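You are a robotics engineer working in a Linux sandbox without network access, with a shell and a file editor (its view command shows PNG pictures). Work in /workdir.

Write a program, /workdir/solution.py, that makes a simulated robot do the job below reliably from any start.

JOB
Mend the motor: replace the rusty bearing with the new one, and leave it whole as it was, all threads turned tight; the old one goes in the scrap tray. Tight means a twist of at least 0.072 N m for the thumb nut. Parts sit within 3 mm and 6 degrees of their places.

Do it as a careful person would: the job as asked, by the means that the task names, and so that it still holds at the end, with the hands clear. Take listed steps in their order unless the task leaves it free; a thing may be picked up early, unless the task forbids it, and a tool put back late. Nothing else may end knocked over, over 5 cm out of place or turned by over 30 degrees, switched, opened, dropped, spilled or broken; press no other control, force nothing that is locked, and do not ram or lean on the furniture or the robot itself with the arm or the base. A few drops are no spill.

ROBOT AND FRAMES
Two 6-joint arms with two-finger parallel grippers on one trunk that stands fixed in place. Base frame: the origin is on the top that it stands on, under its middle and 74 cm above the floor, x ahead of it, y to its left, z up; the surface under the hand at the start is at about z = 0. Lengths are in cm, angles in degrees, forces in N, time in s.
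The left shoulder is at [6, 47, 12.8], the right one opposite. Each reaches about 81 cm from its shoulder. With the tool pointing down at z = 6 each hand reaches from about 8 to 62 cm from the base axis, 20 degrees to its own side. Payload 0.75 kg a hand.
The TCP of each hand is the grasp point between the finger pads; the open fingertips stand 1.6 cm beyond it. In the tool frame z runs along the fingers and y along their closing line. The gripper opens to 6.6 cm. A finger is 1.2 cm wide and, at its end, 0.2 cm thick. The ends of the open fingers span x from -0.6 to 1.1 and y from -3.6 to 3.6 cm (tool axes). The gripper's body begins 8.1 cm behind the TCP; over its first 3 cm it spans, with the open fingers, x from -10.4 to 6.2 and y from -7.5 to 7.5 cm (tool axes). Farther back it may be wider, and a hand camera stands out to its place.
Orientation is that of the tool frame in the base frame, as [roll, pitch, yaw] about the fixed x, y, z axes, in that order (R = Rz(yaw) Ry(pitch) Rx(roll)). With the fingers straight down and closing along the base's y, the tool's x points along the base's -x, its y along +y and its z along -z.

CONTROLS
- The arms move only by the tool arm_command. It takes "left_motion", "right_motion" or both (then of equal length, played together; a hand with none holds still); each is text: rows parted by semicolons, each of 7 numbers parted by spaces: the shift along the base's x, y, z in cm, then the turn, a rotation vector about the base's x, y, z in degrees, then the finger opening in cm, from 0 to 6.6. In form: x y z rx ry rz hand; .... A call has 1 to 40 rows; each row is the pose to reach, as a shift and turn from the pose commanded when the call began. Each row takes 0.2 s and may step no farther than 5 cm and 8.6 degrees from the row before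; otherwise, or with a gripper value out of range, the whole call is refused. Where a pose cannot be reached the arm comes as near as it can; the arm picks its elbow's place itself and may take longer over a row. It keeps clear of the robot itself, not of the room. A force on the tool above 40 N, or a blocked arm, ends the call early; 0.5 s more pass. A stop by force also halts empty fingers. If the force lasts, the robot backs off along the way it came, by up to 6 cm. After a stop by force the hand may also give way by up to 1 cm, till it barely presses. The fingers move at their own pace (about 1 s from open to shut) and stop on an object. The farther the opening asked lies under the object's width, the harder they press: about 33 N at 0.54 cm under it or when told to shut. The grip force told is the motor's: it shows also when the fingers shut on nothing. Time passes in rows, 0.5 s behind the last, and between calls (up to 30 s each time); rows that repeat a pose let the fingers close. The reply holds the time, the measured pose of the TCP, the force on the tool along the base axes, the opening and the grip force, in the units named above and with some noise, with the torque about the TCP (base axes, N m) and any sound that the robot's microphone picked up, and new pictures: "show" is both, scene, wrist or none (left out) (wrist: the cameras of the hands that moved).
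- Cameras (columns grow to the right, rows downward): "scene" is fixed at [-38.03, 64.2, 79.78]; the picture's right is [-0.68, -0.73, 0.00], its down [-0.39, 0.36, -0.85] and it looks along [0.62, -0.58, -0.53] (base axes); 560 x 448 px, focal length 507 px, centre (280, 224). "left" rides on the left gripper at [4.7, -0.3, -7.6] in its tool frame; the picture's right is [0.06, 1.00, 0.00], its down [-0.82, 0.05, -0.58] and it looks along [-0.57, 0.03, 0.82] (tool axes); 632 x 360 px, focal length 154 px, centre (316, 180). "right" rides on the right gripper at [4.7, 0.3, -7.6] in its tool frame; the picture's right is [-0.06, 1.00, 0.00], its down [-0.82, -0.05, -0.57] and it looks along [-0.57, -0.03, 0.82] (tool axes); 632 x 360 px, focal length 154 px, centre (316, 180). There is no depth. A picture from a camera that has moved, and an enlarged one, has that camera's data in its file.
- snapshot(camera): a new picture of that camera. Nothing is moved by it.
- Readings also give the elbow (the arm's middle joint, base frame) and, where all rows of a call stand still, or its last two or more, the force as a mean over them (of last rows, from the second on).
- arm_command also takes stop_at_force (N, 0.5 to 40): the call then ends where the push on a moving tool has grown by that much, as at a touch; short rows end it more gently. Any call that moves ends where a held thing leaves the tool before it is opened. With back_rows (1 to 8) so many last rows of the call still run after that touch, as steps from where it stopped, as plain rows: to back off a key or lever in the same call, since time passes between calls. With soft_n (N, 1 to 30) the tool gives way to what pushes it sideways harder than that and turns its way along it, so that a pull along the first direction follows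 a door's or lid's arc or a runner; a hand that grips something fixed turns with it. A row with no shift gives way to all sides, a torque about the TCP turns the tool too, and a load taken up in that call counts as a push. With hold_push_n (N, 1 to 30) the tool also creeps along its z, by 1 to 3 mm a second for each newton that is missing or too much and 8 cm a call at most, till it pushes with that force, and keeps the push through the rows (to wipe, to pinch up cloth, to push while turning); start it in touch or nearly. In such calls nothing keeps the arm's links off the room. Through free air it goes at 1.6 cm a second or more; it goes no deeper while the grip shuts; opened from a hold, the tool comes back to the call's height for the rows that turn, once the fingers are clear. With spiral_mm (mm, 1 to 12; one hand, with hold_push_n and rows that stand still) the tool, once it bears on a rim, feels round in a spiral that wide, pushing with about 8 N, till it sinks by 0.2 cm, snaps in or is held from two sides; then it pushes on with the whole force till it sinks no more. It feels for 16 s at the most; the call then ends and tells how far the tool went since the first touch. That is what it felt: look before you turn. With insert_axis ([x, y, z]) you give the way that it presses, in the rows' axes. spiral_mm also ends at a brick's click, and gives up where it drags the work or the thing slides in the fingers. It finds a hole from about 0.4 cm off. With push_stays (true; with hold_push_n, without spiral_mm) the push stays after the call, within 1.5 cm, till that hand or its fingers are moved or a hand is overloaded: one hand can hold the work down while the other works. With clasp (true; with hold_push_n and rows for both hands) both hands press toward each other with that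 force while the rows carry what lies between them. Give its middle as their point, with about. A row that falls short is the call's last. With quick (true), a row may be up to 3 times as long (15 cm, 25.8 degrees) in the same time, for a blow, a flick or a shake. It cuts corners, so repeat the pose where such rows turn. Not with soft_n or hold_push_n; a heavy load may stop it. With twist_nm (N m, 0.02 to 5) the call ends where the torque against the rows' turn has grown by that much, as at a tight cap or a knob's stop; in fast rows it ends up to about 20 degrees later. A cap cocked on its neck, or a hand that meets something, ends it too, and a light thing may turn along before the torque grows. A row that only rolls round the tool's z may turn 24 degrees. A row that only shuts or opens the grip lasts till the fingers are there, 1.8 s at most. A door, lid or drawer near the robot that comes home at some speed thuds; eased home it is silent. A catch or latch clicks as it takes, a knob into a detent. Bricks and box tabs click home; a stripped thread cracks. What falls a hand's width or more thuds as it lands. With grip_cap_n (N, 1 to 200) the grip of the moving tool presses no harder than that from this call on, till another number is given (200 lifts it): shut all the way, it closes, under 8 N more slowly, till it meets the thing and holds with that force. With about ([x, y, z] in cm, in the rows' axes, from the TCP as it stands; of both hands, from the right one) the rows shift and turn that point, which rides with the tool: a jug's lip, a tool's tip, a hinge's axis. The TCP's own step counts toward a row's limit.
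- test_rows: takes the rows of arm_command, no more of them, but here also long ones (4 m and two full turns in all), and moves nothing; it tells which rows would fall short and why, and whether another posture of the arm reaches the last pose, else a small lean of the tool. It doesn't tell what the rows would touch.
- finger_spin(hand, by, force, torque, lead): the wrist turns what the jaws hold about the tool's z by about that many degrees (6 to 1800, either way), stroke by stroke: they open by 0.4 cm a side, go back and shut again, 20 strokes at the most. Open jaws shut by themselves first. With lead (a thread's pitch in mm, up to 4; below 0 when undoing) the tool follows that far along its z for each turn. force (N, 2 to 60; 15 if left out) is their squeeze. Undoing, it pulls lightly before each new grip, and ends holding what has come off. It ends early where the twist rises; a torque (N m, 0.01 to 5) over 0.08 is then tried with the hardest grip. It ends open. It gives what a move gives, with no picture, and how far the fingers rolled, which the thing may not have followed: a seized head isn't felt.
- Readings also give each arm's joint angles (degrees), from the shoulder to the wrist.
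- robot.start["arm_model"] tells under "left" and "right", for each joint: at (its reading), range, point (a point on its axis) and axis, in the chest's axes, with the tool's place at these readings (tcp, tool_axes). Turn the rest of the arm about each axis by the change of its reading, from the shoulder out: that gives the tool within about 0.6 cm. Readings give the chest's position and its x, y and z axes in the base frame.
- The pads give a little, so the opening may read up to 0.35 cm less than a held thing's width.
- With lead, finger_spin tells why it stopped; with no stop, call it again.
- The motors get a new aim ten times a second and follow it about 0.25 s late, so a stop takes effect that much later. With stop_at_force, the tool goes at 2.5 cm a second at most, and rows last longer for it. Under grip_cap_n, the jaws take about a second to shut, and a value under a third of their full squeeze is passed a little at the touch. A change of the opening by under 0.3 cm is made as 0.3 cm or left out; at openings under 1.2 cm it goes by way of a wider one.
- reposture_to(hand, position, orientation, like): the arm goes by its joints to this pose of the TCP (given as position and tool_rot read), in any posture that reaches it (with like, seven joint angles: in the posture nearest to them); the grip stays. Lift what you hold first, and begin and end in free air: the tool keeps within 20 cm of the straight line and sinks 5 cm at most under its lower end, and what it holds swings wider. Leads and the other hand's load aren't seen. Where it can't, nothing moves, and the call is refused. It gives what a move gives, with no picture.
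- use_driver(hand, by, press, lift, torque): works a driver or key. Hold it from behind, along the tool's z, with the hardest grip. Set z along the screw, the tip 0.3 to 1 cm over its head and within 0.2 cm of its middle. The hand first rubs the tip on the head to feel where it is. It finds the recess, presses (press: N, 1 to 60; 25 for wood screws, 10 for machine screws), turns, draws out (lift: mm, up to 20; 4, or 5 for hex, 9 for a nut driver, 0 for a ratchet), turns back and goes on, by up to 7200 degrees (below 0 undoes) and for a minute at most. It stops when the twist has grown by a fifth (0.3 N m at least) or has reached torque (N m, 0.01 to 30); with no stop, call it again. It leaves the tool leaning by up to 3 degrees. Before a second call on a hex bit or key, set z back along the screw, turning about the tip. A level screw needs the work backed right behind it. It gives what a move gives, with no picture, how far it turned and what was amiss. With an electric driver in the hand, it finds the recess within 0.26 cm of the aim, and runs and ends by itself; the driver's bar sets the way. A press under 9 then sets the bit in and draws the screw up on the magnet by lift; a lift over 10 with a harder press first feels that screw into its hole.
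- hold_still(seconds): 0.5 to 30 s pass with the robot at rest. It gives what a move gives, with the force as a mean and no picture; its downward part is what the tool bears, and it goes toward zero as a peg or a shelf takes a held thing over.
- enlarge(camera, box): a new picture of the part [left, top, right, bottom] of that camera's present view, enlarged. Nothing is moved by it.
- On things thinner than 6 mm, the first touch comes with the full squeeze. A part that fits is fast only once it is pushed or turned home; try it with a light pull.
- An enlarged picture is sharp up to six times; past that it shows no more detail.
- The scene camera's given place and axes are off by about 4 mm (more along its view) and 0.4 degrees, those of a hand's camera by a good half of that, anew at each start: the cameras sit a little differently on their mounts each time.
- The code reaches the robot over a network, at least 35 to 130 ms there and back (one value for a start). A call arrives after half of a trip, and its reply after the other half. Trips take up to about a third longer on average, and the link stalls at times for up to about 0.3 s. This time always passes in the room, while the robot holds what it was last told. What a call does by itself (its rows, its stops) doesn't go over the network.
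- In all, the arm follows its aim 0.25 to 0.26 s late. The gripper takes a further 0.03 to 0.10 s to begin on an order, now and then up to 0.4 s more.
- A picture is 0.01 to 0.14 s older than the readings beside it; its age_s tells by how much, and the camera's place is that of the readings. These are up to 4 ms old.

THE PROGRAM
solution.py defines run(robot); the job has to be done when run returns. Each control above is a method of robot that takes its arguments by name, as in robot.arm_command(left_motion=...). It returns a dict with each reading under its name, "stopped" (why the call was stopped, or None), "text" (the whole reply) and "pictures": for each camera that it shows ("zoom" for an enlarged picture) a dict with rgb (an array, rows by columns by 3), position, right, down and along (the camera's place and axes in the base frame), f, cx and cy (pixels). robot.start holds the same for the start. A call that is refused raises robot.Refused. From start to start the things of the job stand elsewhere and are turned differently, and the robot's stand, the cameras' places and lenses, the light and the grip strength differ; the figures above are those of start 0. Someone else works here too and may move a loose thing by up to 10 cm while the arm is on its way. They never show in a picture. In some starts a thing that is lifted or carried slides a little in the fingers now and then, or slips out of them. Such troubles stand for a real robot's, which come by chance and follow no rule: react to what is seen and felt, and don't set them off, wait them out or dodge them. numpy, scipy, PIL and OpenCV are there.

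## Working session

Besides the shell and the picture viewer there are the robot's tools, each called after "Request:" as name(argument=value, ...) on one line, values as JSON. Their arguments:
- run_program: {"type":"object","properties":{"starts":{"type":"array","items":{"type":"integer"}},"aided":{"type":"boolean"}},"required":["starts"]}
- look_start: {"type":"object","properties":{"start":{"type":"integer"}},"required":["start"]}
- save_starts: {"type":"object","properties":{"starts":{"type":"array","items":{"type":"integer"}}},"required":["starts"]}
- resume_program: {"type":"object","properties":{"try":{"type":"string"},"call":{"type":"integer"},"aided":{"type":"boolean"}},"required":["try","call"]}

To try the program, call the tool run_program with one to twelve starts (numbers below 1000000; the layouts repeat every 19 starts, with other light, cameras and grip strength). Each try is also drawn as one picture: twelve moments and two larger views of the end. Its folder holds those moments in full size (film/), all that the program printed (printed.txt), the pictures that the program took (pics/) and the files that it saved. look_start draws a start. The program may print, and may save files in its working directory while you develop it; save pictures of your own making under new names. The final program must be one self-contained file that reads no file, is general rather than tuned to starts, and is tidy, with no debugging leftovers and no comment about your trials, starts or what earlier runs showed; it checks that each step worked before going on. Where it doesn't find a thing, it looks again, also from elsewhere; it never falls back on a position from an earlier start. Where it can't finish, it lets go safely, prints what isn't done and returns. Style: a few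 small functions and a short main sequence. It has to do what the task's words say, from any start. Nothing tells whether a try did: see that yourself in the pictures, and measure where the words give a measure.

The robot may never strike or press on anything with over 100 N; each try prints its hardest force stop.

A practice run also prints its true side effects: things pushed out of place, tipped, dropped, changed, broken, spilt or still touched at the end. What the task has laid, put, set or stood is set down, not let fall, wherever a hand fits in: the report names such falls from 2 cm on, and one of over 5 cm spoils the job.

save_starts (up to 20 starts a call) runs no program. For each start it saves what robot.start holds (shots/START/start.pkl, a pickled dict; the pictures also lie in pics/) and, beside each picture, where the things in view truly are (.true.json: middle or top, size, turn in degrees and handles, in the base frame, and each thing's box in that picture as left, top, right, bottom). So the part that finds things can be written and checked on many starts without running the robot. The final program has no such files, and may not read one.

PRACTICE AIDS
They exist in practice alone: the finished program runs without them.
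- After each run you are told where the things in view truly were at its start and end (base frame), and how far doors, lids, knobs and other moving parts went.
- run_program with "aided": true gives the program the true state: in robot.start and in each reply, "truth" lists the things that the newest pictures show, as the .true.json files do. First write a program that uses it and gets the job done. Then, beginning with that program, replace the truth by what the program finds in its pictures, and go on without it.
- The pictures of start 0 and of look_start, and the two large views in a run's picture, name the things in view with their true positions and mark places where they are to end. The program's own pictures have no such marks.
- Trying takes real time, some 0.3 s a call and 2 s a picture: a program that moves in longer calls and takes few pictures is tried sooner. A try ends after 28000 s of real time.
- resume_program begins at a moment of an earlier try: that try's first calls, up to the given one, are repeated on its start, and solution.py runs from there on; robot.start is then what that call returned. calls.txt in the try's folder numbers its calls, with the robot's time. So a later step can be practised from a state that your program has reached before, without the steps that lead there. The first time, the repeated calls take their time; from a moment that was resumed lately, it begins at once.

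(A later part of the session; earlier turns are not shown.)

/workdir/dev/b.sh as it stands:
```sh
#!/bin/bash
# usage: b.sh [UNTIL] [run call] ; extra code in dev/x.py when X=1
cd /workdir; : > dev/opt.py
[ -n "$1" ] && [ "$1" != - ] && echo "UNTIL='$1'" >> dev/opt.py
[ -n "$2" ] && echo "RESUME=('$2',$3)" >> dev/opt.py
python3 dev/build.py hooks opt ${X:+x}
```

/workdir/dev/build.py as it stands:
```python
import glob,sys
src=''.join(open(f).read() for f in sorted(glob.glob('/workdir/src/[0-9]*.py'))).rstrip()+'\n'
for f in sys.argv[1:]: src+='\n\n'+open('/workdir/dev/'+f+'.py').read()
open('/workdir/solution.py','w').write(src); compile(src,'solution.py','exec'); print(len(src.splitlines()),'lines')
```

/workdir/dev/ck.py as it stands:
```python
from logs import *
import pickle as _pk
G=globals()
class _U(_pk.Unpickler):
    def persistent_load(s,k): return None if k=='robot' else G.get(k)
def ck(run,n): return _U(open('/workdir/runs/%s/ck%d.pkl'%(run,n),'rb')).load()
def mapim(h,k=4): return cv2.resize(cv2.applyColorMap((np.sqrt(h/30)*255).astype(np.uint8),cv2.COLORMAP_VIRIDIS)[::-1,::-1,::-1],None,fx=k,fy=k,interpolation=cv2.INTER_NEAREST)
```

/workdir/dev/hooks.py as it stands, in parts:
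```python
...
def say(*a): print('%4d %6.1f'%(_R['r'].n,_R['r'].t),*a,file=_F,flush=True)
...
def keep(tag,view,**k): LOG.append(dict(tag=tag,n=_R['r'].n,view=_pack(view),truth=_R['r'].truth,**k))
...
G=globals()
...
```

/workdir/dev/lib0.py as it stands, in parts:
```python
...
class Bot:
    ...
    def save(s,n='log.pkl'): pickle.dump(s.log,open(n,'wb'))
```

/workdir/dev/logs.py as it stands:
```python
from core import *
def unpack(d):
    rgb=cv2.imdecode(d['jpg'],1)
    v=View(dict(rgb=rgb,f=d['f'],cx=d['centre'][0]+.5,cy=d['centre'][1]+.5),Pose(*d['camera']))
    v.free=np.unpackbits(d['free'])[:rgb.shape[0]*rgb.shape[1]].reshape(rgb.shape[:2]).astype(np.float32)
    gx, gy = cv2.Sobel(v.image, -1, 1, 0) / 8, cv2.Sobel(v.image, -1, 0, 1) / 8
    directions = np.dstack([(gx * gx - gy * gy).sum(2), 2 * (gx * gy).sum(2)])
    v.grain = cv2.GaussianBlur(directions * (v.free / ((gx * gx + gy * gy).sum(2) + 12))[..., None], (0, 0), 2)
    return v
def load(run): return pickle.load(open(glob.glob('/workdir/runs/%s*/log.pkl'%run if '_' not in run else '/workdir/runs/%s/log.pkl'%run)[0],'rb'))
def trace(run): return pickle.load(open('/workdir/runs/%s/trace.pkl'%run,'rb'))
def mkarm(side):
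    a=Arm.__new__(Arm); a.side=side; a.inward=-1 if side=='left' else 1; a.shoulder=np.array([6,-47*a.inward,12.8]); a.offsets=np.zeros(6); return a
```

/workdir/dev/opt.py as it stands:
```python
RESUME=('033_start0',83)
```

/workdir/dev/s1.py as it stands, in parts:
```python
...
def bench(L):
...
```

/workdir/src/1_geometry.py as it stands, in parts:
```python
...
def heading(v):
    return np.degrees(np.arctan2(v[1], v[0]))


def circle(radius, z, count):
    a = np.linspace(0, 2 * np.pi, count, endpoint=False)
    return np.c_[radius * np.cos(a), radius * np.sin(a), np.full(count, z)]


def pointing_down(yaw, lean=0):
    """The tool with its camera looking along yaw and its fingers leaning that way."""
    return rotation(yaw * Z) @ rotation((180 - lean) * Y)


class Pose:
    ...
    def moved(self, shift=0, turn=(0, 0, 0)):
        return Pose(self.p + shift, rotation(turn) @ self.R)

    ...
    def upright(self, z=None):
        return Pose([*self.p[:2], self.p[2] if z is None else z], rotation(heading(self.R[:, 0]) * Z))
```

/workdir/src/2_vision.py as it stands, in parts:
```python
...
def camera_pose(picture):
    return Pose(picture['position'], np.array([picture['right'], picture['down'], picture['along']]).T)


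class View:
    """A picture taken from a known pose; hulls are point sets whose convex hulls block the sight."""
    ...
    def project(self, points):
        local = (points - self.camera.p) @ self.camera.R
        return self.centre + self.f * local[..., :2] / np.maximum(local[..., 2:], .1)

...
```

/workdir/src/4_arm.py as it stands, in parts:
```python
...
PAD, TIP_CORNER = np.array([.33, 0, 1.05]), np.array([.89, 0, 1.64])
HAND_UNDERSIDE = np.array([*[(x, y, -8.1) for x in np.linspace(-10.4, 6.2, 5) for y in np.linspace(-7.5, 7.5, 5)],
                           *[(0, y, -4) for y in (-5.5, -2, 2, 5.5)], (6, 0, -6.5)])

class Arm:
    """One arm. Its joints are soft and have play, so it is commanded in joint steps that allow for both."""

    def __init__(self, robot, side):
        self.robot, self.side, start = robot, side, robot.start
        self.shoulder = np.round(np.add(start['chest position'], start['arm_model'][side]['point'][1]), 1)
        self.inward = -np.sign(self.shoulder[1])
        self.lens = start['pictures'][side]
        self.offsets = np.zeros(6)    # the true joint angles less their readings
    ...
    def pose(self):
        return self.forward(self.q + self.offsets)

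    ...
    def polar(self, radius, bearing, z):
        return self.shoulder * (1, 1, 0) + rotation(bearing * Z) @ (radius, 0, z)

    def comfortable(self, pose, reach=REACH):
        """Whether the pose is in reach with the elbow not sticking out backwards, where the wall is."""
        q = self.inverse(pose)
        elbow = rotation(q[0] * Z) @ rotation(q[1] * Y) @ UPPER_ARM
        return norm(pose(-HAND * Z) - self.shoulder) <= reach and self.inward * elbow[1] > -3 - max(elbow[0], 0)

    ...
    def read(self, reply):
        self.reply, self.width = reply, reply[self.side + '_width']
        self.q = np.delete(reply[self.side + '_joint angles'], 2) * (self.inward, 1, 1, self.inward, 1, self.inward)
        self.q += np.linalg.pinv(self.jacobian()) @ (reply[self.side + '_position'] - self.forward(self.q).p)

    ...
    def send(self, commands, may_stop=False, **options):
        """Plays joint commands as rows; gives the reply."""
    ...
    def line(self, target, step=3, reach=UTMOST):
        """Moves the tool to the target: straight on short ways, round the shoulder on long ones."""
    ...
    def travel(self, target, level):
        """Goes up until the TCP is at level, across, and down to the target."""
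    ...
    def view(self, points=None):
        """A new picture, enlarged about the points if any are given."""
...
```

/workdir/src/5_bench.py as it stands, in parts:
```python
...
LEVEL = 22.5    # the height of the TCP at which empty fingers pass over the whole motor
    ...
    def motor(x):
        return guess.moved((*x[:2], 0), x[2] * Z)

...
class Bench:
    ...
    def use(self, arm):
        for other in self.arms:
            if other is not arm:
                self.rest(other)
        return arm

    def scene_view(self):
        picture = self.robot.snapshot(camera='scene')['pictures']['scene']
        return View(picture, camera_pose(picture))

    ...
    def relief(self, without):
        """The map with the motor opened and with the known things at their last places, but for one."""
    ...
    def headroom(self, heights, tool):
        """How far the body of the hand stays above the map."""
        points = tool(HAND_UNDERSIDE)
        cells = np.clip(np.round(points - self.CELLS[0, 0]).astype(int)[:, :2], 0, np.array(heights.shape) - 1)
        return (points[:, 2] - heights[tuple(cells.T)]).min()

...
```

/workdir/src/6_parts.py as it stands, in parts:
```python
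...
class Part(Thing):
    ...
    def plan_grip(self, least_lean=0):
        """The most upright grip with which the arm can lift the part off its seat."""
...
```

```bash
cd /workdir && grep GO runs/036_start0/log.txt | head -60
```

```text
  93  110.1 GO 30 6 q2 127 7 [-0.02 -0.02 -0.04] 0.9
 100  115.7 GO 30 6 q2 127 7 [ 0.02 -0.03  0.04] 0.4
 103  118.0 GO 30 6 q2 127 3 [-0.05  0.02  0.07] 1.2
 116  131.9 GO 45 6 q2 90 10 [-0.01 -0.05 -0.  ] 0.7
 118  133.6 GO 45 6 q2 92 2 [ 0.02 -0.02 -0.1 ] 0.6
 121  135.9 GO 45 6 q2 92 3 [ 0. -0.  0.] 0.7
 134  151.0 GO 48 24 q2 50 8 [0.01 0.03 0.04] 0.6
 139  155.0 GO 48 24 q2 55 5 [-0.02  0.03 -0.05] 0.4
 147  161.3 GO 48 24 q2 56 8 [ 0.01  0.03 -0.07] 0.7
 151  164.9 GO 52 24 q2 53 1 [ 0.02  0.02 -0.09] 0.3
 161  172.8 GO 52 24 q2 56 10 [-0.02 -0.01  0.37] 0.5
 166  176.6 GO 52 24 q2 57 5 [-0.02 -0.03 -0.02] 0.6
 181  191.7 GO 38 14 q2 101 10 [-0.03  0.05  0.09] 0.7
 183  193.4 GO 38 14 q2 102 2 [ 0.01 -0.03  0.03] 0.6
 190  198.9 GO 38 14 q2 102 7 [-0.    0.02 -0.06] 0.5
 204  214.7 GO 30 6 q2 125 7 [ 0.   -0.04  0.1 ] 0.5
 206  216.5 GO 30 6 q2 127 2 [0.01 0.05 0.03] 0.3
 215  223.4 GO 30 6 q2 127 9 [ 0.03 -0.03 -0.02] 1.2
 233  246.0 GO 30 6 q2 127 5 [-0.01 -0.02  0.01] 0.5
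 243  253.8 GO 30 6 q2 127 10 [-0.08  0.   -0.11] 0.5
 247  257.0 GO 30 6 q2 127 4 [-0.03 -0.04  0.07] 0.5
 254  266.4 GO 45 6 q2 91 4 [ 0.01  0.01 -0.1 ] 0.5
 260  270.9 GO 45 6 q2 92 6 [ 0.02  0.04 -0.07] 0.1
 267  276.3 GO 45 6 q2 92 7 [-0.01  0.04 -0.01] 0.5
 274  285.9 GO 48 24 q2 51 2 [-0.    0.04  0.02] 0.5
 278  289.2 GO 48 24 q2 56 4 [0.02 0.02 0.08] 0.5
 284  293.8 GO 48 24 q2 56 6 [-0.01 -0.01  0.  ] 1.2
 297  304.6 GO 52 24 q2 53 10 [ 0.01 -0.04 -0.16] 0.2
 299  306.1 GO 52 24 q2 56 2 [-0.04  0.01  0.02] 0.2
 303  309.1 GO 52 24 q2 56 4 [-0.01 -0.01  0.01] 0.6
 318  324.6 GO 38 14 q2 101 10 [-0.04  0.03  0.1 ] 0.5
 320  326.5 GO 38 14 q2 102 2 [ 0.02 -0.01  0.04] 0.3
 321  327.3 GO 38 14 q2 102 1 [ 0.01  0.02 -0.02] 0.3
 333  341.1 GO 30 6 q2 125 6 [-0.    0.02  0.07] 0.4
 337  344.3 GO 30 6 q2 127 4 [-0.03 -0.04 -0.02] 0.3
 340  346.6 GO 30 6 q2 126 3 [ 0.02 -0.03 -0.01] 1.2
 357  368.3 GO 30 6 q2 126 4 [-0.    0.01 -0.07] 1.1
 364  373.9 GO 30 6 q2 127 7 [-0.01 -0.04  0.02] 0.3
 367  376.2 GO 30 6 q2 127 3 [ 0.01 -0.01 -0.01] 0.5
 374  385.6 GO 45 6 q2 90 4 [-0.04  0.   -0.04] 0.8
 377  387.9 GO 45 6 q2 92 3 [ 0.02 -0.01 -0.1 ] 0.3
 382  391.7 GO 45 6 q2 92 5 [ 0.02  0.   -0.07] 0.4
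 390  402.3 GO 48 24 q2 50 3 [ 0.   -0.04 -0.  ] 0.5
 396  407.2 GO 48 24 q2 55 6 [-0.    0.   -0.12] 0.4
 398  408.7 GO 48 24 q2 55 2 [-0.03  0.   -0.07] 0.5
 402  412.6 GO 52 24 q2 52 1 [ 0.   -0.05 -0.  ] 0.2
 410  419.1 GO 52 24 q2 57 8 [-0.    0.    0.11] 0.5
 413  421.4 GO 52 24 q2 57 3 [-0.02  0.04  0.06] 0.7
 428  436.6 GO 38 14 q2 101 10 [-0.02 -0.03 -0.01] 0.5
 437  443.7 GO 38 14 q2 102 9 [0.01 0.01 0.01] 0.3
 443  448.4 GO 38 14 q2 102 6 [-0.01  0.    0.03] 0.2
 454  461.4 GO 30 6 q2 125 5 [-0.01 -0.05  0.01] 0.7
 456  463.1 GO 30 6 q2 127 2 [-0.02  0.01 -0.02] 0.5
 458  464.7 GO 30 6 q2 127 2 [-0.04  0.02 -0.08] 0.7
 473  485.1 GO 30 6 q2 126 1 [ 0.01 -0.02 -0.03] 0.4
 475  486.9 GO 30 6 q2 127 2 [-0.01 -0.03 -0.02] 0.3
 484  494.1 GO 30 6 q2 127 9 [-0.1  -0.02 -0.02] 1.6
 494  505.6 GO 45 6 q2 90 7 [-0.    0.03 -0.  ] 1.1
 496  507.4 GO 45 6 q2 92 2 [ 0.01 -0.02  0.04] 0.5
 499  509.7 GO 45 6 q2 92 3 [ 0.01  0.01 -0.01] 0.2
```

```bash
cd /workdir && cat > /tmp/a.py <<'E'
import sys; sys.path.insert(0,'/workdir/dev')
from logs import *
T=trace('036_start0')
for t in T:
    if t['n'] in list(range(87,100))+list(range(107,117))+list(range(152,162))+list(range(172,182)):
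        print(t['n'],t['by'][1],'dc',t['c1']-t['c0'],'dq',t['q1']-t['q0'],'e',t['c1']-t['q1'])
E
python3 /tmp/a.py
```

```text
87 line dc [ 0.9   2.86  2.38 -0.02 -4.89 -0.62] dq [ 0.54  2.64  2.58  0.02 -4.98 -0.9 ] e [ 0.28  0.23 -0.13 -0.28 -0.16 -0.11]
88 go dc [ 0.11 -0.    0.   -0.   -0.16 -0.  ] dq [ 0.08  0.28  0.03 -0.01 -0.17  0.  ] e [ 0.31 -0.04 -0.17 -0.27 -0.14 -0.11]
89 go dc [ 0.05  0.   -0.59  0.    0.5   0.  ] dq [ 0.02  0.   -0.    0.01 -0.   -0.2 ] e [ 0.34 -0.04 -0.75 -0.28  0.36  0.09]
90 go dc [ 0.   -0.   -0.25  0.    0.3  -0.  ] dq [-0.   -0.01 -0.04 -0.    0.18 -0.1 ] e [ 0.34 -0.04 -0.96 -0.28  0.47  0.19]
91 go dc [ 0.    0.    0.    0.   -0.44  0.  ] dq [-0.    0.04 -0.11 -0.    0.07 -0.1 ] e [ 0.34 -0.07 -0.85 -0.27 -0.04  0.29]
92 go dc [-0.    0.    0.    0.   -0.13  0.  ] dq [0. 0. 0. 0. 0. 0.] e [ 0.34 -0.07 -0.85 -0.27 -0.17  0.29]
93 go dc [ 0.    0.    0.    0.   -0.13  0.  ] dq [-0.01 -0.   -0.09 -0.    0.01  0.  ] e [ 0.35 -0.07 -0.75 -0.27 -0.31  0.29]
94 line dc [-0.91  2.3   0.94 -0.04 -2.96  0.5 ] dq [-0.52  2.37  0.02 -0.01 -2.97  0.3 ] e [-0.04 -0.14  0.16 -0.3  -0.3   0.49]
95 go dc [-0.18  0.    0.4   0.    0.36  0.  ] dq [-0.21  0.11  0.43 -0.   -0.19 -0.  ] e [-0.01 -0.26  0.13 -0.3   0.24  0.49]
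96 go dc [0.   0.   0.   0.   0.34 0.  ] dq [-0.    0.    0.21 -0.    0.01  0.  ] e [-0.01 -0.26 -0.08 -0.29  0.58  0.49]
97 go dc [ 0.    0.   -0.58  0.    0.46  0.  ] dq [-0.02  0.01  0.01 -0.01  0.54  0.1 ] e [ 0.01 -0.26 -0.67 -0.28  0.5   0.39]
98 go dc [-0.    0.   -0.26 -0.   -0.    0.  ] dq [ 0.03  0.02 -0.22  0.02  0.34  0.  ] e [-0.02 -0.28 -0.71 -0.3   0.16  0.39]
99 go dc [ 0.    0.    0.    0.   -0.61  0.  ] dq [ 0.02 -0.03 -0.08  0.01 -0.14  0.  ] e [-0.04 -0.25 -0.63 -0.31 -0.31  0.39]
107 line dc [-0.37  1.02  4.42  0.31 -5.2   0.47] dq [-0.01  1.06  4.28  0.29 -5.09  0.2 ] e [-0.17 -0.24  0.21 -0.04 -0.42  0.23]
108 go dc [-0.18  0.    0.    0.    0.28  0.  ] dq [-0.14  0.2   0.13 -0.01  0.02  0.  ] e [-0.21 -0.44  0.09 -0.03 -0.16  0.23]
109 go dc [-0.06  0.   -0.66  0.    0.35  0.  ] dq [-0.09  0.09 -0.01  0.    0.3   0.1 ] e [-0.17 -0.54 -0.56 -0.03 -0.1   0.13]
110 go dc [-0.   -0.   -0.44  0.    0.28 -0.  ] dq [-0.11 -0.02 -0.04  0.09 -0.12  0.  ] e [-0.06 -0.52 -0.96 -0.12  0.3   0.13]
111 go dc [ 0.29 -0.   -0.39  0.    0.36  0.  ] dq [ 0.02  0.02 -0.45  0.01  0.23 -0.  ] e [ 0.21 -0.54 -0.9  -0.13  0.43  0.13]
112 go dc [0.07 0.   0.   0.   0.15 0.  ] dq [ 0.02  0.   -0.    0.01  0.1  -0.  ] e [ 0.26 -0.54 -0.9  -0.14  0.49  0.13]
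113 go dc [ 0.05  0.    0.    0.    0.07 -0.  ] dq [0. 0. 0. 0. 0. 0.] e [ 0.3  -0.54 -0.9  -0.14  0.56  0.13]
114 go dc [0.05 0.   0.   0.   0.07 0.  ] dq [ 0.3   0.01 -0.04 -0.2   0.17 -0.  ] e [ 0.05 -0.56 -0.86  0.06  0.47  0.13]
115 go dc [-0.34 -0.    0.    0.    0.    0.  ] dq [-0.1 -0.  -0.   0.1 -0.   0.1] e [-0.19 -0.55 -0.86 -0.04  0.47  0.03]
116 go dc [-0.09  0.    0.    0.   -0.    0.  ] dq [-0.18  0.   -0.03  0.01 -0.02  0.  ] e [-0.1  -0.56 -0.83 -0.05  0.49  0.03]
152 line dc [ 0.36 -0.31  3.23 -0.01 -2.8  -0.46] dq [ 0.13 -0.26  2.38 -0.09 -2.04  0.  ] e [ 0.11 -2.31  0.45 -0.   -0.62 -0.36]
153 go dc [ 0.05 -0.    0.62  0.   -0.53  0.  ] dq [ 0.09  0.    1.25 -0.1  -1.05 -0.1 ] e [ 0.07 -2.32 -0.17  0.1  -0.11 -0.26]
154 go dc [ 0.    0.   -0.76  0.    0.52  0.  ] dq [ 0.03 -0.07 -0.07  0.01  0.21 -0.2 ] e [ 0.05 -2.24 -0.86  0.09  0.2  -0.06]
155 go dc [ 0.   -0.   -0.25 -0.    0.    0.  ] dq [-0.   -0.04 -0.8  -0.    0.52  0.  ] e [ 0.05 -2.2  -0.31  0.09 -0.32 -0.06]
156 go dc [ 0.   -0.    0.82  0.   -0.65  0.  ] dq [ 0.02  0.02  0.03  0.01 -0.38  0.  ] e [ 0.03 -2.22  0.49  0.09 -0.59 -0.06]
157 go dc [-0.14  0.    0.43  0.   -0.11  0.  ] dq [-0.02  0.02  0.98 -0.01 -0.73 -0.  ] e [-0.09 -2.24 -0.06  0.09  0.04 -0.06]
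158 go dc [ 0.    0.   -0.76  0.    0.72 -0.  ] dq [ 0.01 -0.02  0.02  0.    0.13 -0.1 ] e [-0.1  -2.22 -0.84  0.09  0.63  0.04]
159 go dc [ 0.    0.   -0.4   0.    0.38  0.  ] dq [ 0.    0.02 -0.01  0.    0.49 -0.  ] e [-0.1  -2.23 -1.24  0.09  0.52  0.04]
160 go dc [-0.08 -0.   -0.42  0.    0.   -0.  ] dq [ 0.02 -0.05 -0.9   0.01  0.63 -0.1 ] e [-0.2  -2.18 -0.75  0.08 -0.11  0.14]
161 go dc [-0.06 -0.    0.75 -0.   -0.8   0.  ] dq [-0.09  0.02 -0.25  0.07 -0.16 -0.1 ] e [-0.18 -2.21  0.24  0.02 -0.75  0.24]
172 line dc [-0.87  0.15  5.31 -0.03 -5.17 -1.26] dq [-0.52  0.32  5.14 -0.41 -5.08 -0.7 ] e [-0.35 -0.36  0.35 -0.03 -0.48 -0.22]
173 go dc [-0.13 -0.   -0.    0.    0.32  0.  ] dq [-0.18  0.01  0.4   0.01 -0.3  -0.2 ] e [-0.3  -0.37 -0.05 -0.04  0.15 -0.02]
174 go dc [ 0.    0.   -0.74  0.    0.46  0.  ] dq [-0.11  0.02  0.01 -0.    0.39 -0.1 ] e [-0.19 -0.4  -0.79 -0.04  0.21  0.08]
175 go dc [ 0.31 -0.   -0.42  0.    0.17  0.  ] dq [ 0.06 -0.03 -0.51 -0.02  0.41  0.2 ] e [ 0.06 -0.36 -0.71 -0.02 -0.03 -0.12]
176 go dc [ 0.07 -0.    0.   -0.   -0.37  0.  ] dq [ 0.17 -0.01 -0.13 -0.17 -0.41 -0.  ] e [-0.04 -0.35 -0.58  0.15  0.02 -0.12]
177 go dc [-0.    0.    0.   -0.    0.53  0.  ] dq [ 0.07 -0.   -0.02  0.08  0.19 -0.  ] e [-0.11 -0.35 -0.56  0.06  0.36 -0.12]
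178 go dc [-0.29  0.    0.   -0.    0.19 -0.  ] dq [-0.16 -0.   -0.02  0.02  0.09 -0.2 ] e [-0.24 -0.35 -0.54  0.04  0.46  0.08]
179 go dc [0.12 0.   0.   0.   0.14 0.  ] dq [-0.02 -0.    0.   -0.01  0.   -0.  ] e [-0.11 -0.34 -0.54  0.05  0.61  0.08]
180 go dc [ 0.15  0.    0.    0.    0.14 -0.  ] dq [0.02 0.01 0.03 0.01 0.62 0.  ] e [ 0.03 -0.36 -0.58  0.04  0.13  0.08]
181 go dc [ 0.    0.   -0.    0.   -0.62  0.  ] dq [ 0.02 -0.02  0.02  0.11 -0.38 -0.  ] e [ 0.01 -0.34 -0.6  -0.07 -0.11  0.08]
```

```bash
cd /workdir && cat > dev/x.py <<'E'
def take_off(bench,part):
    arm=bench.use(bench.arms[0]); arm.opening=4
    b=-35; arm.travel(Pose(arm.polar(44,b,24),pointing_down(b,0)),LEVEL+4)
    for j,d in ((0,.04),(4,.08),(2,.08)):
        for wig in (0,1.5):
            for sgn in (1,-1):
                out=[]
                for k in range(10):
                    q=arm.q; c=arm.command+(sgn*d*(1 if k else 5))*np.eye(6)[j]
                    arm.send([c+wig*np.eye(6)[5],c] if wig else [c]); out.append(arm.q[j]-q[j])
                say('STEP',j,wig,sgn,np.array(out),arm.command-arm.q)
    G["UNTIL"]="off cowl"
def persist(step,bench,*a): return step(bench,*a)
E
X=1 dev/b.sh - 033_start0 83
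```

```text
1209 lines
```

Request:
resume_program(try="033_start0", call=83, aided=true)

```text
start 0: the program ran to its end; ended at 208 s after 123 calls; force stops 0; side effects: none; picture: runs/037_start0/film.png
truly, at the start (base frame, cm): new bearing middle [9.5, -6.6, 0.8], turned -85.0 degrees; fan wheel middle [25.0, -1.0, 14.8], turned -90.0 degrees; fan cowl middle [25.0, -1.0, 14.3], turned -90.0 degrees; scrap tray top [22.8, -25.6, 0.4], turned 146.0 degrees; scrap tray middle [22.8, -25.6, 1.4], turned 146.0 degrees; leaflet middle [49.1, -6.4, 13.3], turned -87.0 degrees
truly, at the end (base frame, cm): new bearing middle [9.5, -6.6, 0.8], turned -85.0 degrees; fan wheel middle [25.0, -1.0, 14.8], turned -90.0 degrees; fan cowl middle [25.0, -1.0, 14.3], turned -90.0 degrees; scrap tray top [22.8, -25.6, 0.4], turned 146.0 degrees; leaflet middle [49.1, -6.4, 13.3], turned -87.0 degrees; scrap tray middle [22.8, -25.6, 1.4], turned 146.0 degrees
finished off cowl 206 208.3
[]
```

```bash
cd /workdir && grep STEP runs/037_start0/log.txt
```

```text
  96  111.4 STEP 0 0 1 [0.11 0.06 0.   0.02 0.   0.07 0.01 0.   0.1  0.  ] [ 0.27 -1.8  -0.27 -0.04  0.    0.06]
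 106  119.0 STEP 0 0 -1 [ 0.    0.    0.    0.    0.   -0.01 -0.08  0.   -0.09  0.  ] [-0.1  -1.79 -0.31 -0.05 -0.03  0.26]
 116  128.7 STEP 0 1.5 1 [-0.02  0.    0.05  0.05  0.04  0.    0.13  0.02  0.06 -0.  ] [ 0.12 -1.72 -0.43 -0.02  0.01 -0.04]
 126  138.3 STEP 0 1.5 -1 [ 0.   -0.14 -0.02 -0.05 -0.04  0.01 -0.03 -0.05 -0.   -0.01] [-0.1  -1.76 -0.24 -0.15 -0.09 -0.14]
 136  145.9 STEP 4 0 1 [ 0.04 -0.02  0.53  0.02  0.   -0.    0.05  0.    0.    0.62] [-0.06 -1.77 -0.19 -0.13 -0.21 -0.14]
 146  153.6 STEP 4 0 -1 [-0.2  -0.07  0.01 -0.1  -0.41 -0.01  0.    0.   -0.51  0.  ] [-0.09 -1.77 -0.3   0.06 -0.03 -0.14]
 156  163.7 STEP 4 1.5 1 [ 0.43 -0.01  0.    0.01  0.4   0.01 -0.02  0.    0.21  0.18] [-0.01 -1.77 -0.3  -0.15 -0.12 -0.24]
 166  173.5 STEP 4 1.5 -1 [-0.3  -0.14 -0.07 -0.26  0.01  0.01 -0.   -0.31 -0.   -0.  ] [ 0.05 -1.75 -0.32 -0.13 -0.16 -0.04]
 176  181.5 STEP 2 0 1 [ 0.62  0.    0.   -0.01  0.02 -0.01  0.    0.27  0.03  0.18] [ 0.06 -1.78 -0.3  -0.02  0.16  0.06]
 186  189.1 STEP 2 0 -1 [-0.19 -0.11  0.01  0.    0.   -0.25  0.   -0.    0.    0.  ] [ 0.07 -1.75 -0.87 -0.12 -0.13  0.06]
 196  198.7 STEP 2 1.5 1 [ 0.01  0.02 -0.01  0.02 -0.02  0.   -0.    0.04 -0.02  0.02] [ 0.06 -1.74  0.19 -0.12 -0.18  0.06]
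 206  208.3 STEP 2 1.5 -1 [ 0.15 -0.08  0.01 -0.19  0.03 -0.11 -0.08  0.    0.02 -0.1 ] [-0.   -1.75 -0.57 -0.05  0.08 -0.04]
```

```bash
cd /workdir && cat > dev/x.py <<'E'
def take_off(bench,part):
    o,arm=bench.arms; r=bench.robot; bench.use(arm)
    for k,(yaw,lean) in enumerate(((47,0),(137,0),(47,60))):
        arm.travel(Pose((25,-18,26),pointing_down(yaw,lean)),LEVEL+4)
        v=bench.scene_view(); u=np.clip(v.project(arm.pose([0,0,-9])),(60,48),(500,400))
        p=r.enlarge(camera='scene',box=[int(u[0]-60),int(u[1]-48),int(u[0]+60),int(u[1]+48)])['pictures']['zoom']
        keep('hand',View(p,camera_pose(p)),tool=(arm.pose.p,arm.pose.R))
    arm.travel(Pose((22,-24,28),pointing_down(90)),30)
    o.travel(Pose((22,8,29),pointing_down(-90,60)),31)
    for k,(yaw,lean) in enumerate(((90,0),(0,0),(90,70))):
        arm.line(Pose((22,-24,28+lean/10),pointing_down(yaw,lean)))
        keep('hand',o.view(arm.pose(np.vstack([circle(11,2,8),circle(11,-22,8)]))),tool=(arm.pose.p,arm.pose.R))
    G["UNTIL"]="off cowl"
def persist(step,bench,*a): return step(bench,*a)
E
X=1 dev/b.sh - 033_start0 83
```

```text
1210 lines
```

Request:
resume_program(try="033_start0", call=83, aided=true)

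```text
start 0: the program ran to its end; ended at 137 s after 23 calls; force stops 0; side effects: none; picture: runs/038_start0/film.png
truly, at the start (base frame, cm): new bearing middle [9.5, -6.6, 0.8], turned -85.0 degrees; fan wheel middle [25.0, -1.0, 14.8], turned -90.0 degrees; fan cowl middle [25.0, -1.0, 14.3], turned -90.0 degrees; scrap tray top [22.8, -25.6, 0.4], turned 146.0 degrees; scrap tray middle [22.8, -25.6, 1.4], turned 146.0 degrees; leaflet middle [49.1, -6.4, 13.3], turned -87.0 degrees
truly, at the end (base frame, cm): new bearing middle [9.5, -6.6, 0.8], turned -85.0 degrees; fan wheel middle [25.0, -1.0, 14.8], turned -90.0 degrees; fan cowl middle [25.0, -1.0, 14.3], turned -90.0 degrees; scrap tray top [22.8, -25.6, 0.4], turned 146.0 degrees; scrap tray middle [22.8, -25.6, 1.4], turned 146.0 degrees; leaflet middle [49.1, -6.4, 13.3], turned -87.0 degrees
finished off cowl 106 137.1
[]
```

```bash
cd /workdir && cat dev/see.py | head -30; cat > /tmp/a.py <<'E'
import sys; sys.path.insert(0,'/workdir/dev')
from logs import *
L=[e for e in load('038_start0') if e['tag']=='hand']; ims=[]
for e in L:
    v=unpack(e['view']); T=Pose(*e['tool']); im=(255*(v.rgb/255.)**.55).astype(np.uint8)
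    for (u,w),p in zip(v.project(T(HAND_UNDERSIDE)),HAND_UNDERSIDE): cv2.circle(im,(int(u),int(w)),2,(255,0,0),-1)
    for z in range(0,-25,-4):
        u,w=v.project(T([0,0,z])); cv2.circle(im,(int(u),int(w)),2,(0,255,255),-1)
    ims.append(cv2.resize(im,(640,round(640*im.shape[0]/im.shape[1]))))
from PIL import Image
Image.fromarray(np.vstack([np.hstack(ims[:3]),np.hstack(ims[3:6])])).save('/tmp/m.png')
E
python3 /tmp/a.py
```

```text
import numpy as np, cv2
from kin import *
UPZ=np.array([0,0,1.])
def unit(v): return v/np.linalg.norm(v,axis=-1,keepdims=True)

class Shape:
    """Upright cylinders (radius, bottom, top) on one axis, boxes (x0, x1, half width, bottom, top, turn) and further circles (radius, height).
    The bulk, cylinders (x, y, radius, bottom, top), hides edges and shows none."""
    def __init__(s,rounds=(),boxes=(),rings=(),bulk=()):
        s.rounds,s.boxes,s.rings,s.bulk=rounds,boxes,rings,bulk
    def outline(s,eye,gap):
        P,T=[],[]
        def line(a,b):
            n=max(2,int(np.linalg.norm(b-a)/gap)); t=(np.arange(n)[:,None]+.5)/n
            P.append(a+(b-a)*t); T.append(np.tile(unit(b-a),(n,1)))
        for r,z in [*s.rings,*[(r,z) for r,*zs in s.rounds for z in zs]]:
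            a=np.linspace(0,2*np.pi,max(12,int(6.3*r/gap)),endpoint=False)
            P.append(np.c_[r*np.cos(a),r*np.sin(a),z+0*a]); T.append(np.c_[-np.sin(a),np.cos(a),0*a])
        for r,z0,z1 in s.rounds:
            for side in (-1,1) if np.hypot(*eye[:2])>1.3*r else ():
                a=np.arctan2(eye[1],eye[0])+side*np.arccos(r/np.hypot(*eye[:2]))
                line(*np.array([(r*np.cos(a),r*np.sin(a),z) for z in (z0,z1)]))
        for x0,x1,y,z0,z1,turn in s.boxes:
            for z in (z0,z1):
                corners=np.array([(x0,-y,z),(x1,-y,z),(x1,y,z),(x0,y,z)])@Rz(turn).T
                for k in range(4): line(corners[k-1],corners[k])
        P,T=np.vstack(P),np.vstack(T); seen=~s.hides(P,eye)
        return P[seen],T[seen]
    def hides(s,P,eye):
        D=eye-P+1e-9; hidden=np.zeros(len(P),bool)
```

View /tmp/m.png

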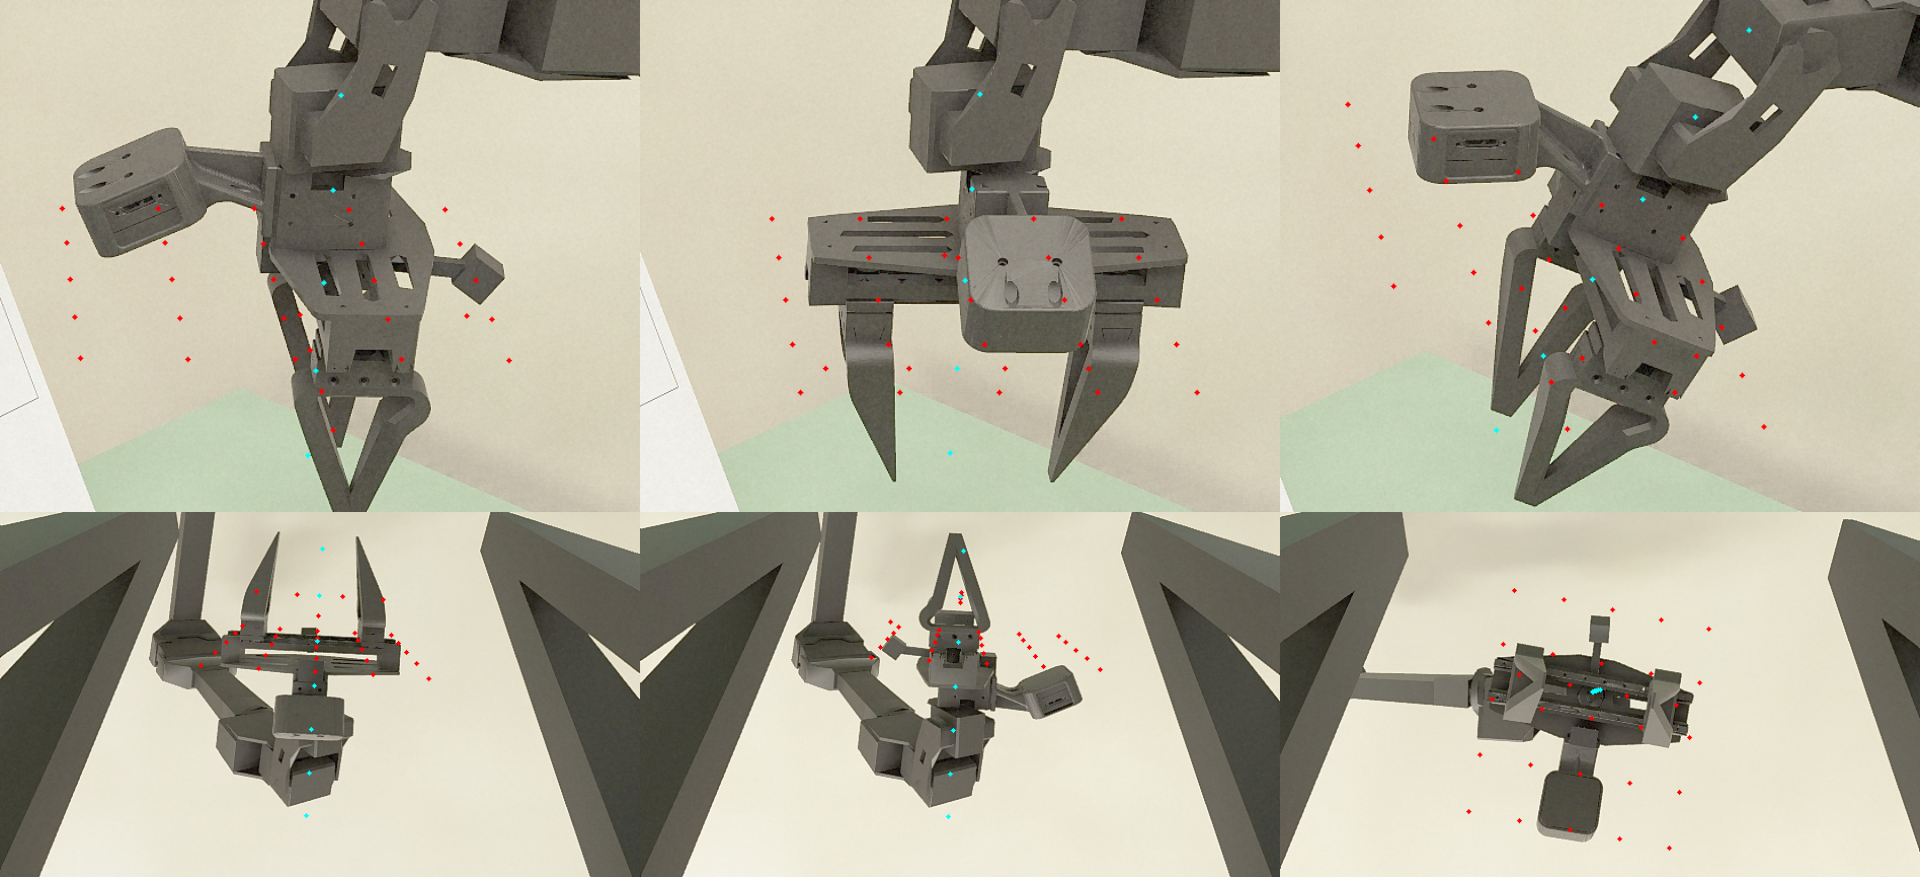

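```bash
cd /workdir && python3 - <<'E'
p='src/4_arm.py'; s=open(p).read()
a=s.index('HAND_UNDERSIDE = '); b=s.index('class Arm:')
s=s[:a]+'''HAND_UNDERSIDE = np.array([*product((-2.4, 2.4), np.linspace(-7.5, 7.5, 7), [-8.1]),    # rail
                           *product((-2, 2), (-5, 0, 5), [-5]),                         # fingers
                           *product((4, 6.2), (-1, 1), [-7.3]),                         # camera
                           *product((-5, -7.7, -10.4), (-2.2, 2.2), [-10]),             # housing
                           *product((-3.3, 3.3), (-3.3, 3.3), (-15, -20))])             # wrist


'''+s[b:]
open(p,'w').write(s)
E
cat > /tmp/a.py <<'E'
import sys; sys.path.insert(0,'/workdir/dev')
from ck import *
b,S,done,n=ck('033_start6',946)
p=S['new']; print(p.pose.p,b.motor.p,[(t.name,t.pose.p) for t in b.things])
h=b.relief(p)
for x in range(52,22,-1): print('%3d'%x,''.join('%3d'%h[x+40,y+70] if h[x+40,y+70] else '  .' for y in range(14,-24,-1)))
arm=p.arm
for lean in (0,10,20,30):
    g=p.plan_grip(lean); out=[]
    for turn in range(-180,180,15):
        T=p.pose.upright().moved(turn=turn*Z)@g
        out.append('%d:%.0f%s'%(heading(-T.R[:,0]),min(b.headroom(h,T.moved(s)) for s in circle(1,0,4)),'' if arm.comfortable(T) else '!'))
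    print(lean,*out)
E
python3 /tmp/a.py; ls runs/033_start6/film; ls shots/6 shots/6/pics
```

```text
[ 43.93 -10.64   0.  ] [34.53 -0.91  0.  ] [('scrap tray', array([ 33.03, -25.29,  -0.91])), ('fan cowl', array([35.3 , 22.85, -0.01])), ('collar', array([17.07,  0.75,  0.31])), ('fan wheel', array([20.11, 13.89,  0.2 ])), ('new bearing', array([ 43.93, -10.64,   0.  ])), ('rusty bearing', array([ 33.2 , -25.22,   0.56])), ('thumb nut', array([16.12, -5.54, -0.14])), ('thumb nut', array([11.07,  4.16,  0.17])), ('thumb nut', array([ 22.02, -15.97,  -0.08])), ('end shield', array([ 4.  , 13.75,  0.43]))]
 52  30 30 30 30 30 30 30 30 30 30 30 30 30 30 30 30 30 30 30 30 30 30  .  . 30  .  .  .  . 16  .  .  .  .  .  .  .  .
 51   .  .  .  .  .  .  .  .  .  .  .  .  .  .  .  .  .  .  .  .  .  .  .  .  .  .  .  .  .  .  .  .  .  .  .  .  .  .
 50   .  .  .  .  .  .  .  .  .  .  .  .  .  .  .  .  .  .  .  .  .  .  .  .  .  .  .  .  .  .  .  .  .  .  .  .  .  .
 49   .  .  .  .  .  .  .  .  .  .  .  .  .  .  .  .  .  .  .  .  .  .  .  .  .  .  .  .  .  .  .  .  .  .  .  .  .  .
 48   .  .  .  .  .  .  .  .  .  .  .  .  .  .  .  .  .  .  .  .  .  .  .  .  .  .  .  .  .  .  .  .  .  .  .  .  .  .
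 47   .  .  .  .  .  .  .  .  .  .  .  .  .  .  .  .  .  .  .  .  .  .  .  .  .  .  .  .  .  .  .  .  .  .  .  .  .  .
 46   .  .  .  .  .  .  .  .  .  .  .  .  .  .  .  .  .  .  .  .  .  .  .  .  .  .  .  .  .  .  .  .  .  .  .  .  .  .
 45   .  .  .  .  .  .  .  .  .  .  .  .  .  .  .  .  .  .  .  .  .  .  .  .  4  4  .  .  .  .  .  .  .  .  .  .  .  .
 44   .  .  .  .  .  .  .  .  .  .  .  .  .  .  .  .  .  .  .  .  .  .  .  2  4  4  4  .  .  .  .  .  .  .  .  .  .  .
 43   .  .  .  .  .  .  .  2  2  2  2  2  4  4  4  4  4  2  2  2  2  2  2  4  4  6  4  .  .  .  .  .  .  .  .  .  .  .
 42   .  .  .  .  .  .  .  2  4  4  4  4  6  6  6  8  6  6  4  4  4  4  4  4  .  .  .  .  .  .  .  .  .  .  .  .  .  .
 41   .  .  .  .  .  .  .  4  4  4  4  8  9 13 13 13 13 13  6  6  4  4  4  4  .  .  .  .  .  .  .  .  .  .  .  .  2  2
 40   .  .  .  .  .  .  .  4  4  4  4 13 13 13 13 13 13 13 13 13  4  4  4  4  .  .  .  .  .  .  .  .  .  .  .  2  2  2
 39   .  .  .  .  .  .  .  6  6  6 13 13 13 13 13 13 13 13 13 13 13  6  6  6  .  .  .  .  .  .  .  .  .  2  2  2  2  2
 38   .  .  .  .  .  .  .  6  6 13 13 13 13 13 13 13 13 13 13 13 13  6  6  6  .  .  .  .  .  .  .  .  .  2  2  2  2  2
 37   .  .  .  .  .  .  .  8  8 13 13 13 13 13 13 13 13 13 13 13 13 13  8  8  .  .  .  .  .  .  .  .  2  2  2  2  2  2
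 36   .  .  .  .  .  .  .  8  8 13 13 13 13 13 13 17 13 13 13 13 13 13  8  8  .  .  .  .  .  .  .  .  2  2  2  2  2  2
 35   .  .  .  .  .  .  .  9 13 13 13 13 13 13 17 17 17 13 13 13 13 13  9  9  .  .  .  .  .  .  .  2  2  2  2  2  2  2
 34   .  .  .  .  .  .  .  9 13 13 13 13 13 13 17 17 17 13 13 13 13 13  9  9  .  .  .  .  .  .  .  2  2  2  2  2  2  2
 33   .  .  .  .  .  .  .  9  9 13 13 13 13 13 13 13 13 13 13 13 13 13  9  9  .  .  .  .  .  .  .  2  2  2  2  2  2  2
 32   .  .  .  .  .  .  .  9  9 13 13 13 13 13 13 13 13 13 13 13 13 13  9  9  .  .  .  .  .  .  .  2  2  2  2  2  2  2
 31   .  .  .  .  .  .  .  9  9 13 13 13 13 13 13 13 13 13 13 13 13  9  9  9  .  .  .  .  .  .  .  2  2  2  2  2  2  2
 30   .  .  .  .  .  .  .  9  9  9 13 13 13 13 13 13 13 13 13 13 13  9  9  9  .  .  .  .  .  .  .  .  2  2  2  2  2  2
 29   .  .  .  .  .  .  .  4  6  9  9 13 13 13 13 13 13 13 13 13  9  6  4  4  .  .  .  .  .  .  .  .  2  2  2  2  2  2
 28   .  .  .  .  .  .  .  4  6  6  8  2  2 13 13 13 13 13  9  8  8  6  6  4  .  .  .  .  .  .  .  .  .  2  2  2  2  2
 27   .  .  .  .  .  .  .  9  9  9  9  8  9  9  4  4  9  9  8  8  8  9  9  8  .  .  .  .  .  .  .  .  .  .  2  2  2  2
 26   .  .  .  .  .  .  .  .  .  2  2  2  2  .  .  .  9  2  4  2  4  4  2  .  .  .  .  .  .  .  .  .  .  .  .  2  2  2
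 25   2  2  2  2  .  .  .  .  .  .  .  .  .  .  .  .  .  .  .  .  .  .  .  .  .  .  .  .  .  .  .  .  .  .  .  .  2  2
 24   2  2  2  2  2  .  .  .  .  .  .  .  .  .  .  .  .  .  .  .  .  .  .  .  .  .  .  .  .  .  .  .  .  .  .  .  .  .
 23   2  2  2  2  2  2  .  .  .  .  .  .  .  .  .  .  .  .  .  .  .  .  .  .  .  .  .  .  .  .  1  .  .  .  .  .  .  .
0 -121:-20 -106:-20 -91:-20 -76:-20 -61:-5 -46:-5 -31:-17 -16:-17 -1:-17 13:-17 28:-17 43:-17 58:-17 73:-20 88:-0 103:-20 118:-20 133:-20 148:-20 163:-1 178:-22 -166:-22 -151:-3 -136:-4
10 -121:-20 -106:-20 -91:-20 -76:-20 -61:-5 -46:-5 -31:-16 -16:-16 -1:-16 13:-16 28:-16 43:-16 58:-3 73:-3 88:-20 103:-20 118:-20 133:-20 148:-20 163:-0 178:-22 -166:-22 -151:-9 -136:-20
20 -121:-21! -106:-21! -91:-21 -76:-7 -61:-7 -46:-7 -31:-7 -16:-15 -1:-7 13:-7 28:-15 43:-3 58:-3 73:1 88:1 103:-21 118:-21 133:-21 148:-23 163:-23 178:-23 -166:-23! -151:-23! -136:-23!
30 -121:-22! -106:-22! -91:-22! -76:-20! -61:-8 -46:-8 -31:-8 -16:-8 -1:-8 13:-8 28:-6 43:-3 58:1 73:1 88:3 103:-22 118:-22 133:-25 148:-25 163:-25! 178:-25! -166:-25! -151:-25! -136:-25!
00_0s.png
01_42s.png
02_79s.png
03_124s.png
04_173s.png
05_268s.png
06_370s.png
07_534s.png
08_628s.png
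09_774s.png
10_906s.png
11_1074s.png
shots/6:
pics
start.pkl

shots/6/pics:
000_left.json
000_left.png
000_left.true.json
000_right.json
000_right.png
000_right.true.json
000_scene.json
000_scene.png
000_scene.true.json
```

```bash
cd /workdir && cat > /tmp/a.py <<'E'
import sys; sys.path.insert(0,'/workdir/dev')
from logs import *
L=load('033_start0'); last=None
for e in L:
    t=[(x['centre'],x.get('tilt')) for x in e['truth'] or [] if 'nut' in x['name'] and 'centre' in x and x['centre'][2]<3]
    if t and t!=last and e['n']>600: print(e['n'],e['tag'],e.get('name'),t)
    last=t or last
print([x for x in L[0]['truth']][:3])
E
python3 /tmp/a.py | cut -c1-260; grep -E "park|=====" runs/033_start0/log.txt; sed -n '935,945p' runs/033_start0/calls.txt | cut -c1-200
```

```text
661 look thumb nut [([10.4, -16.6, 0.9], 0)]
670 look thumb nut [([4.4, -17.9, 0.9], 0)]
678 look end shield [([10.4, -16.6, 0.9], 0), ([4.4, -17.9, 0.9], 0)]
692 look end shield [([4.4, -17.9, 0.9], 0)]
700 look end shield [([10.4, -16.6, 0.9], 0), ([4.4, -17.9, 0.9], 0)]
753 look scrap tray [([10.4, -16.6, 0.9], 0)]
917 look end shield [([10.4, -16.6, 0.9], 0), ([4.4, -17.9, 0.9], 0)]
941 look thumb nut [([10.4, -16.6, 0.9], 0)]
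945 look thumb nut [([8.0, 22.2, 0.9], 0), ([5.6, -23.1, 0.8], 90)]
970 survey None [([10.4, -16.6, 0.9], 0), ([8.0, 22.2, 0.9], 0), ([5.6, -23.1, 0.8], 90)]
[{'name': 'new bearing', 'centre': [9.5, -6.6, 0.8], 'size': [3.2, 3.2, 1.6], 'yaw': -85.0, 'tilt': 0, 'foot_top_z': [0.0, 1.6]}, {'name': 'fan wheel', 'centre': [25.0, -1.0, 14.8], 'size': [10.4, 10.4, 2.2], 'yaw': -90.0, 'tilt': 0, 'foot_top_z': [13.7, 15.9]
   4    3.6 ===== setup
  83   99.7 ===== off cowl
 116  131.5   park fan cowl [26. 22.  0.]
 133  148.7 ===== off collar
 158  170.2   park collar [10. 16.  0.]
 175  187.1 ===== off fan
 198  207.5   park fan wheel [-1. 18.  0.]
 211  222.8 ===== nuts
 216  229.4 ===== undo 0
 344  385.0   park thumb nut [ 11. -16.   0.]
 364  405.0 ===== undo 1
 506  570.2   park thumb nut [ 8. 22.  0.]
 520  585.5 ===== undo 2
 656  747.4   park thumb nut [  5. -18.   0.]
 671  763.6 ===== off shield
 700  797.0   park end shield [41. 32.  0.]
 719  817.1 ===== seat
 719  817.1 ===== scrap
 767  865.4 ===== on new
 857  959.4 ===== on shield
 934 1040.1 ===== do up 2
935 1041.7 s arm_command
936 1043.9 s arm_command
937 1047.0 s arm_command
938 1047.7 s arm_command
939 1051.7 s arm_command
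940 1053.5 s arm_command
941 1053.5 s enlarge
942 1055.7 s arm_command
943 1055.7 s snapshot
944 1057.6 s arm_command
945 1057.6 s enlarge
```

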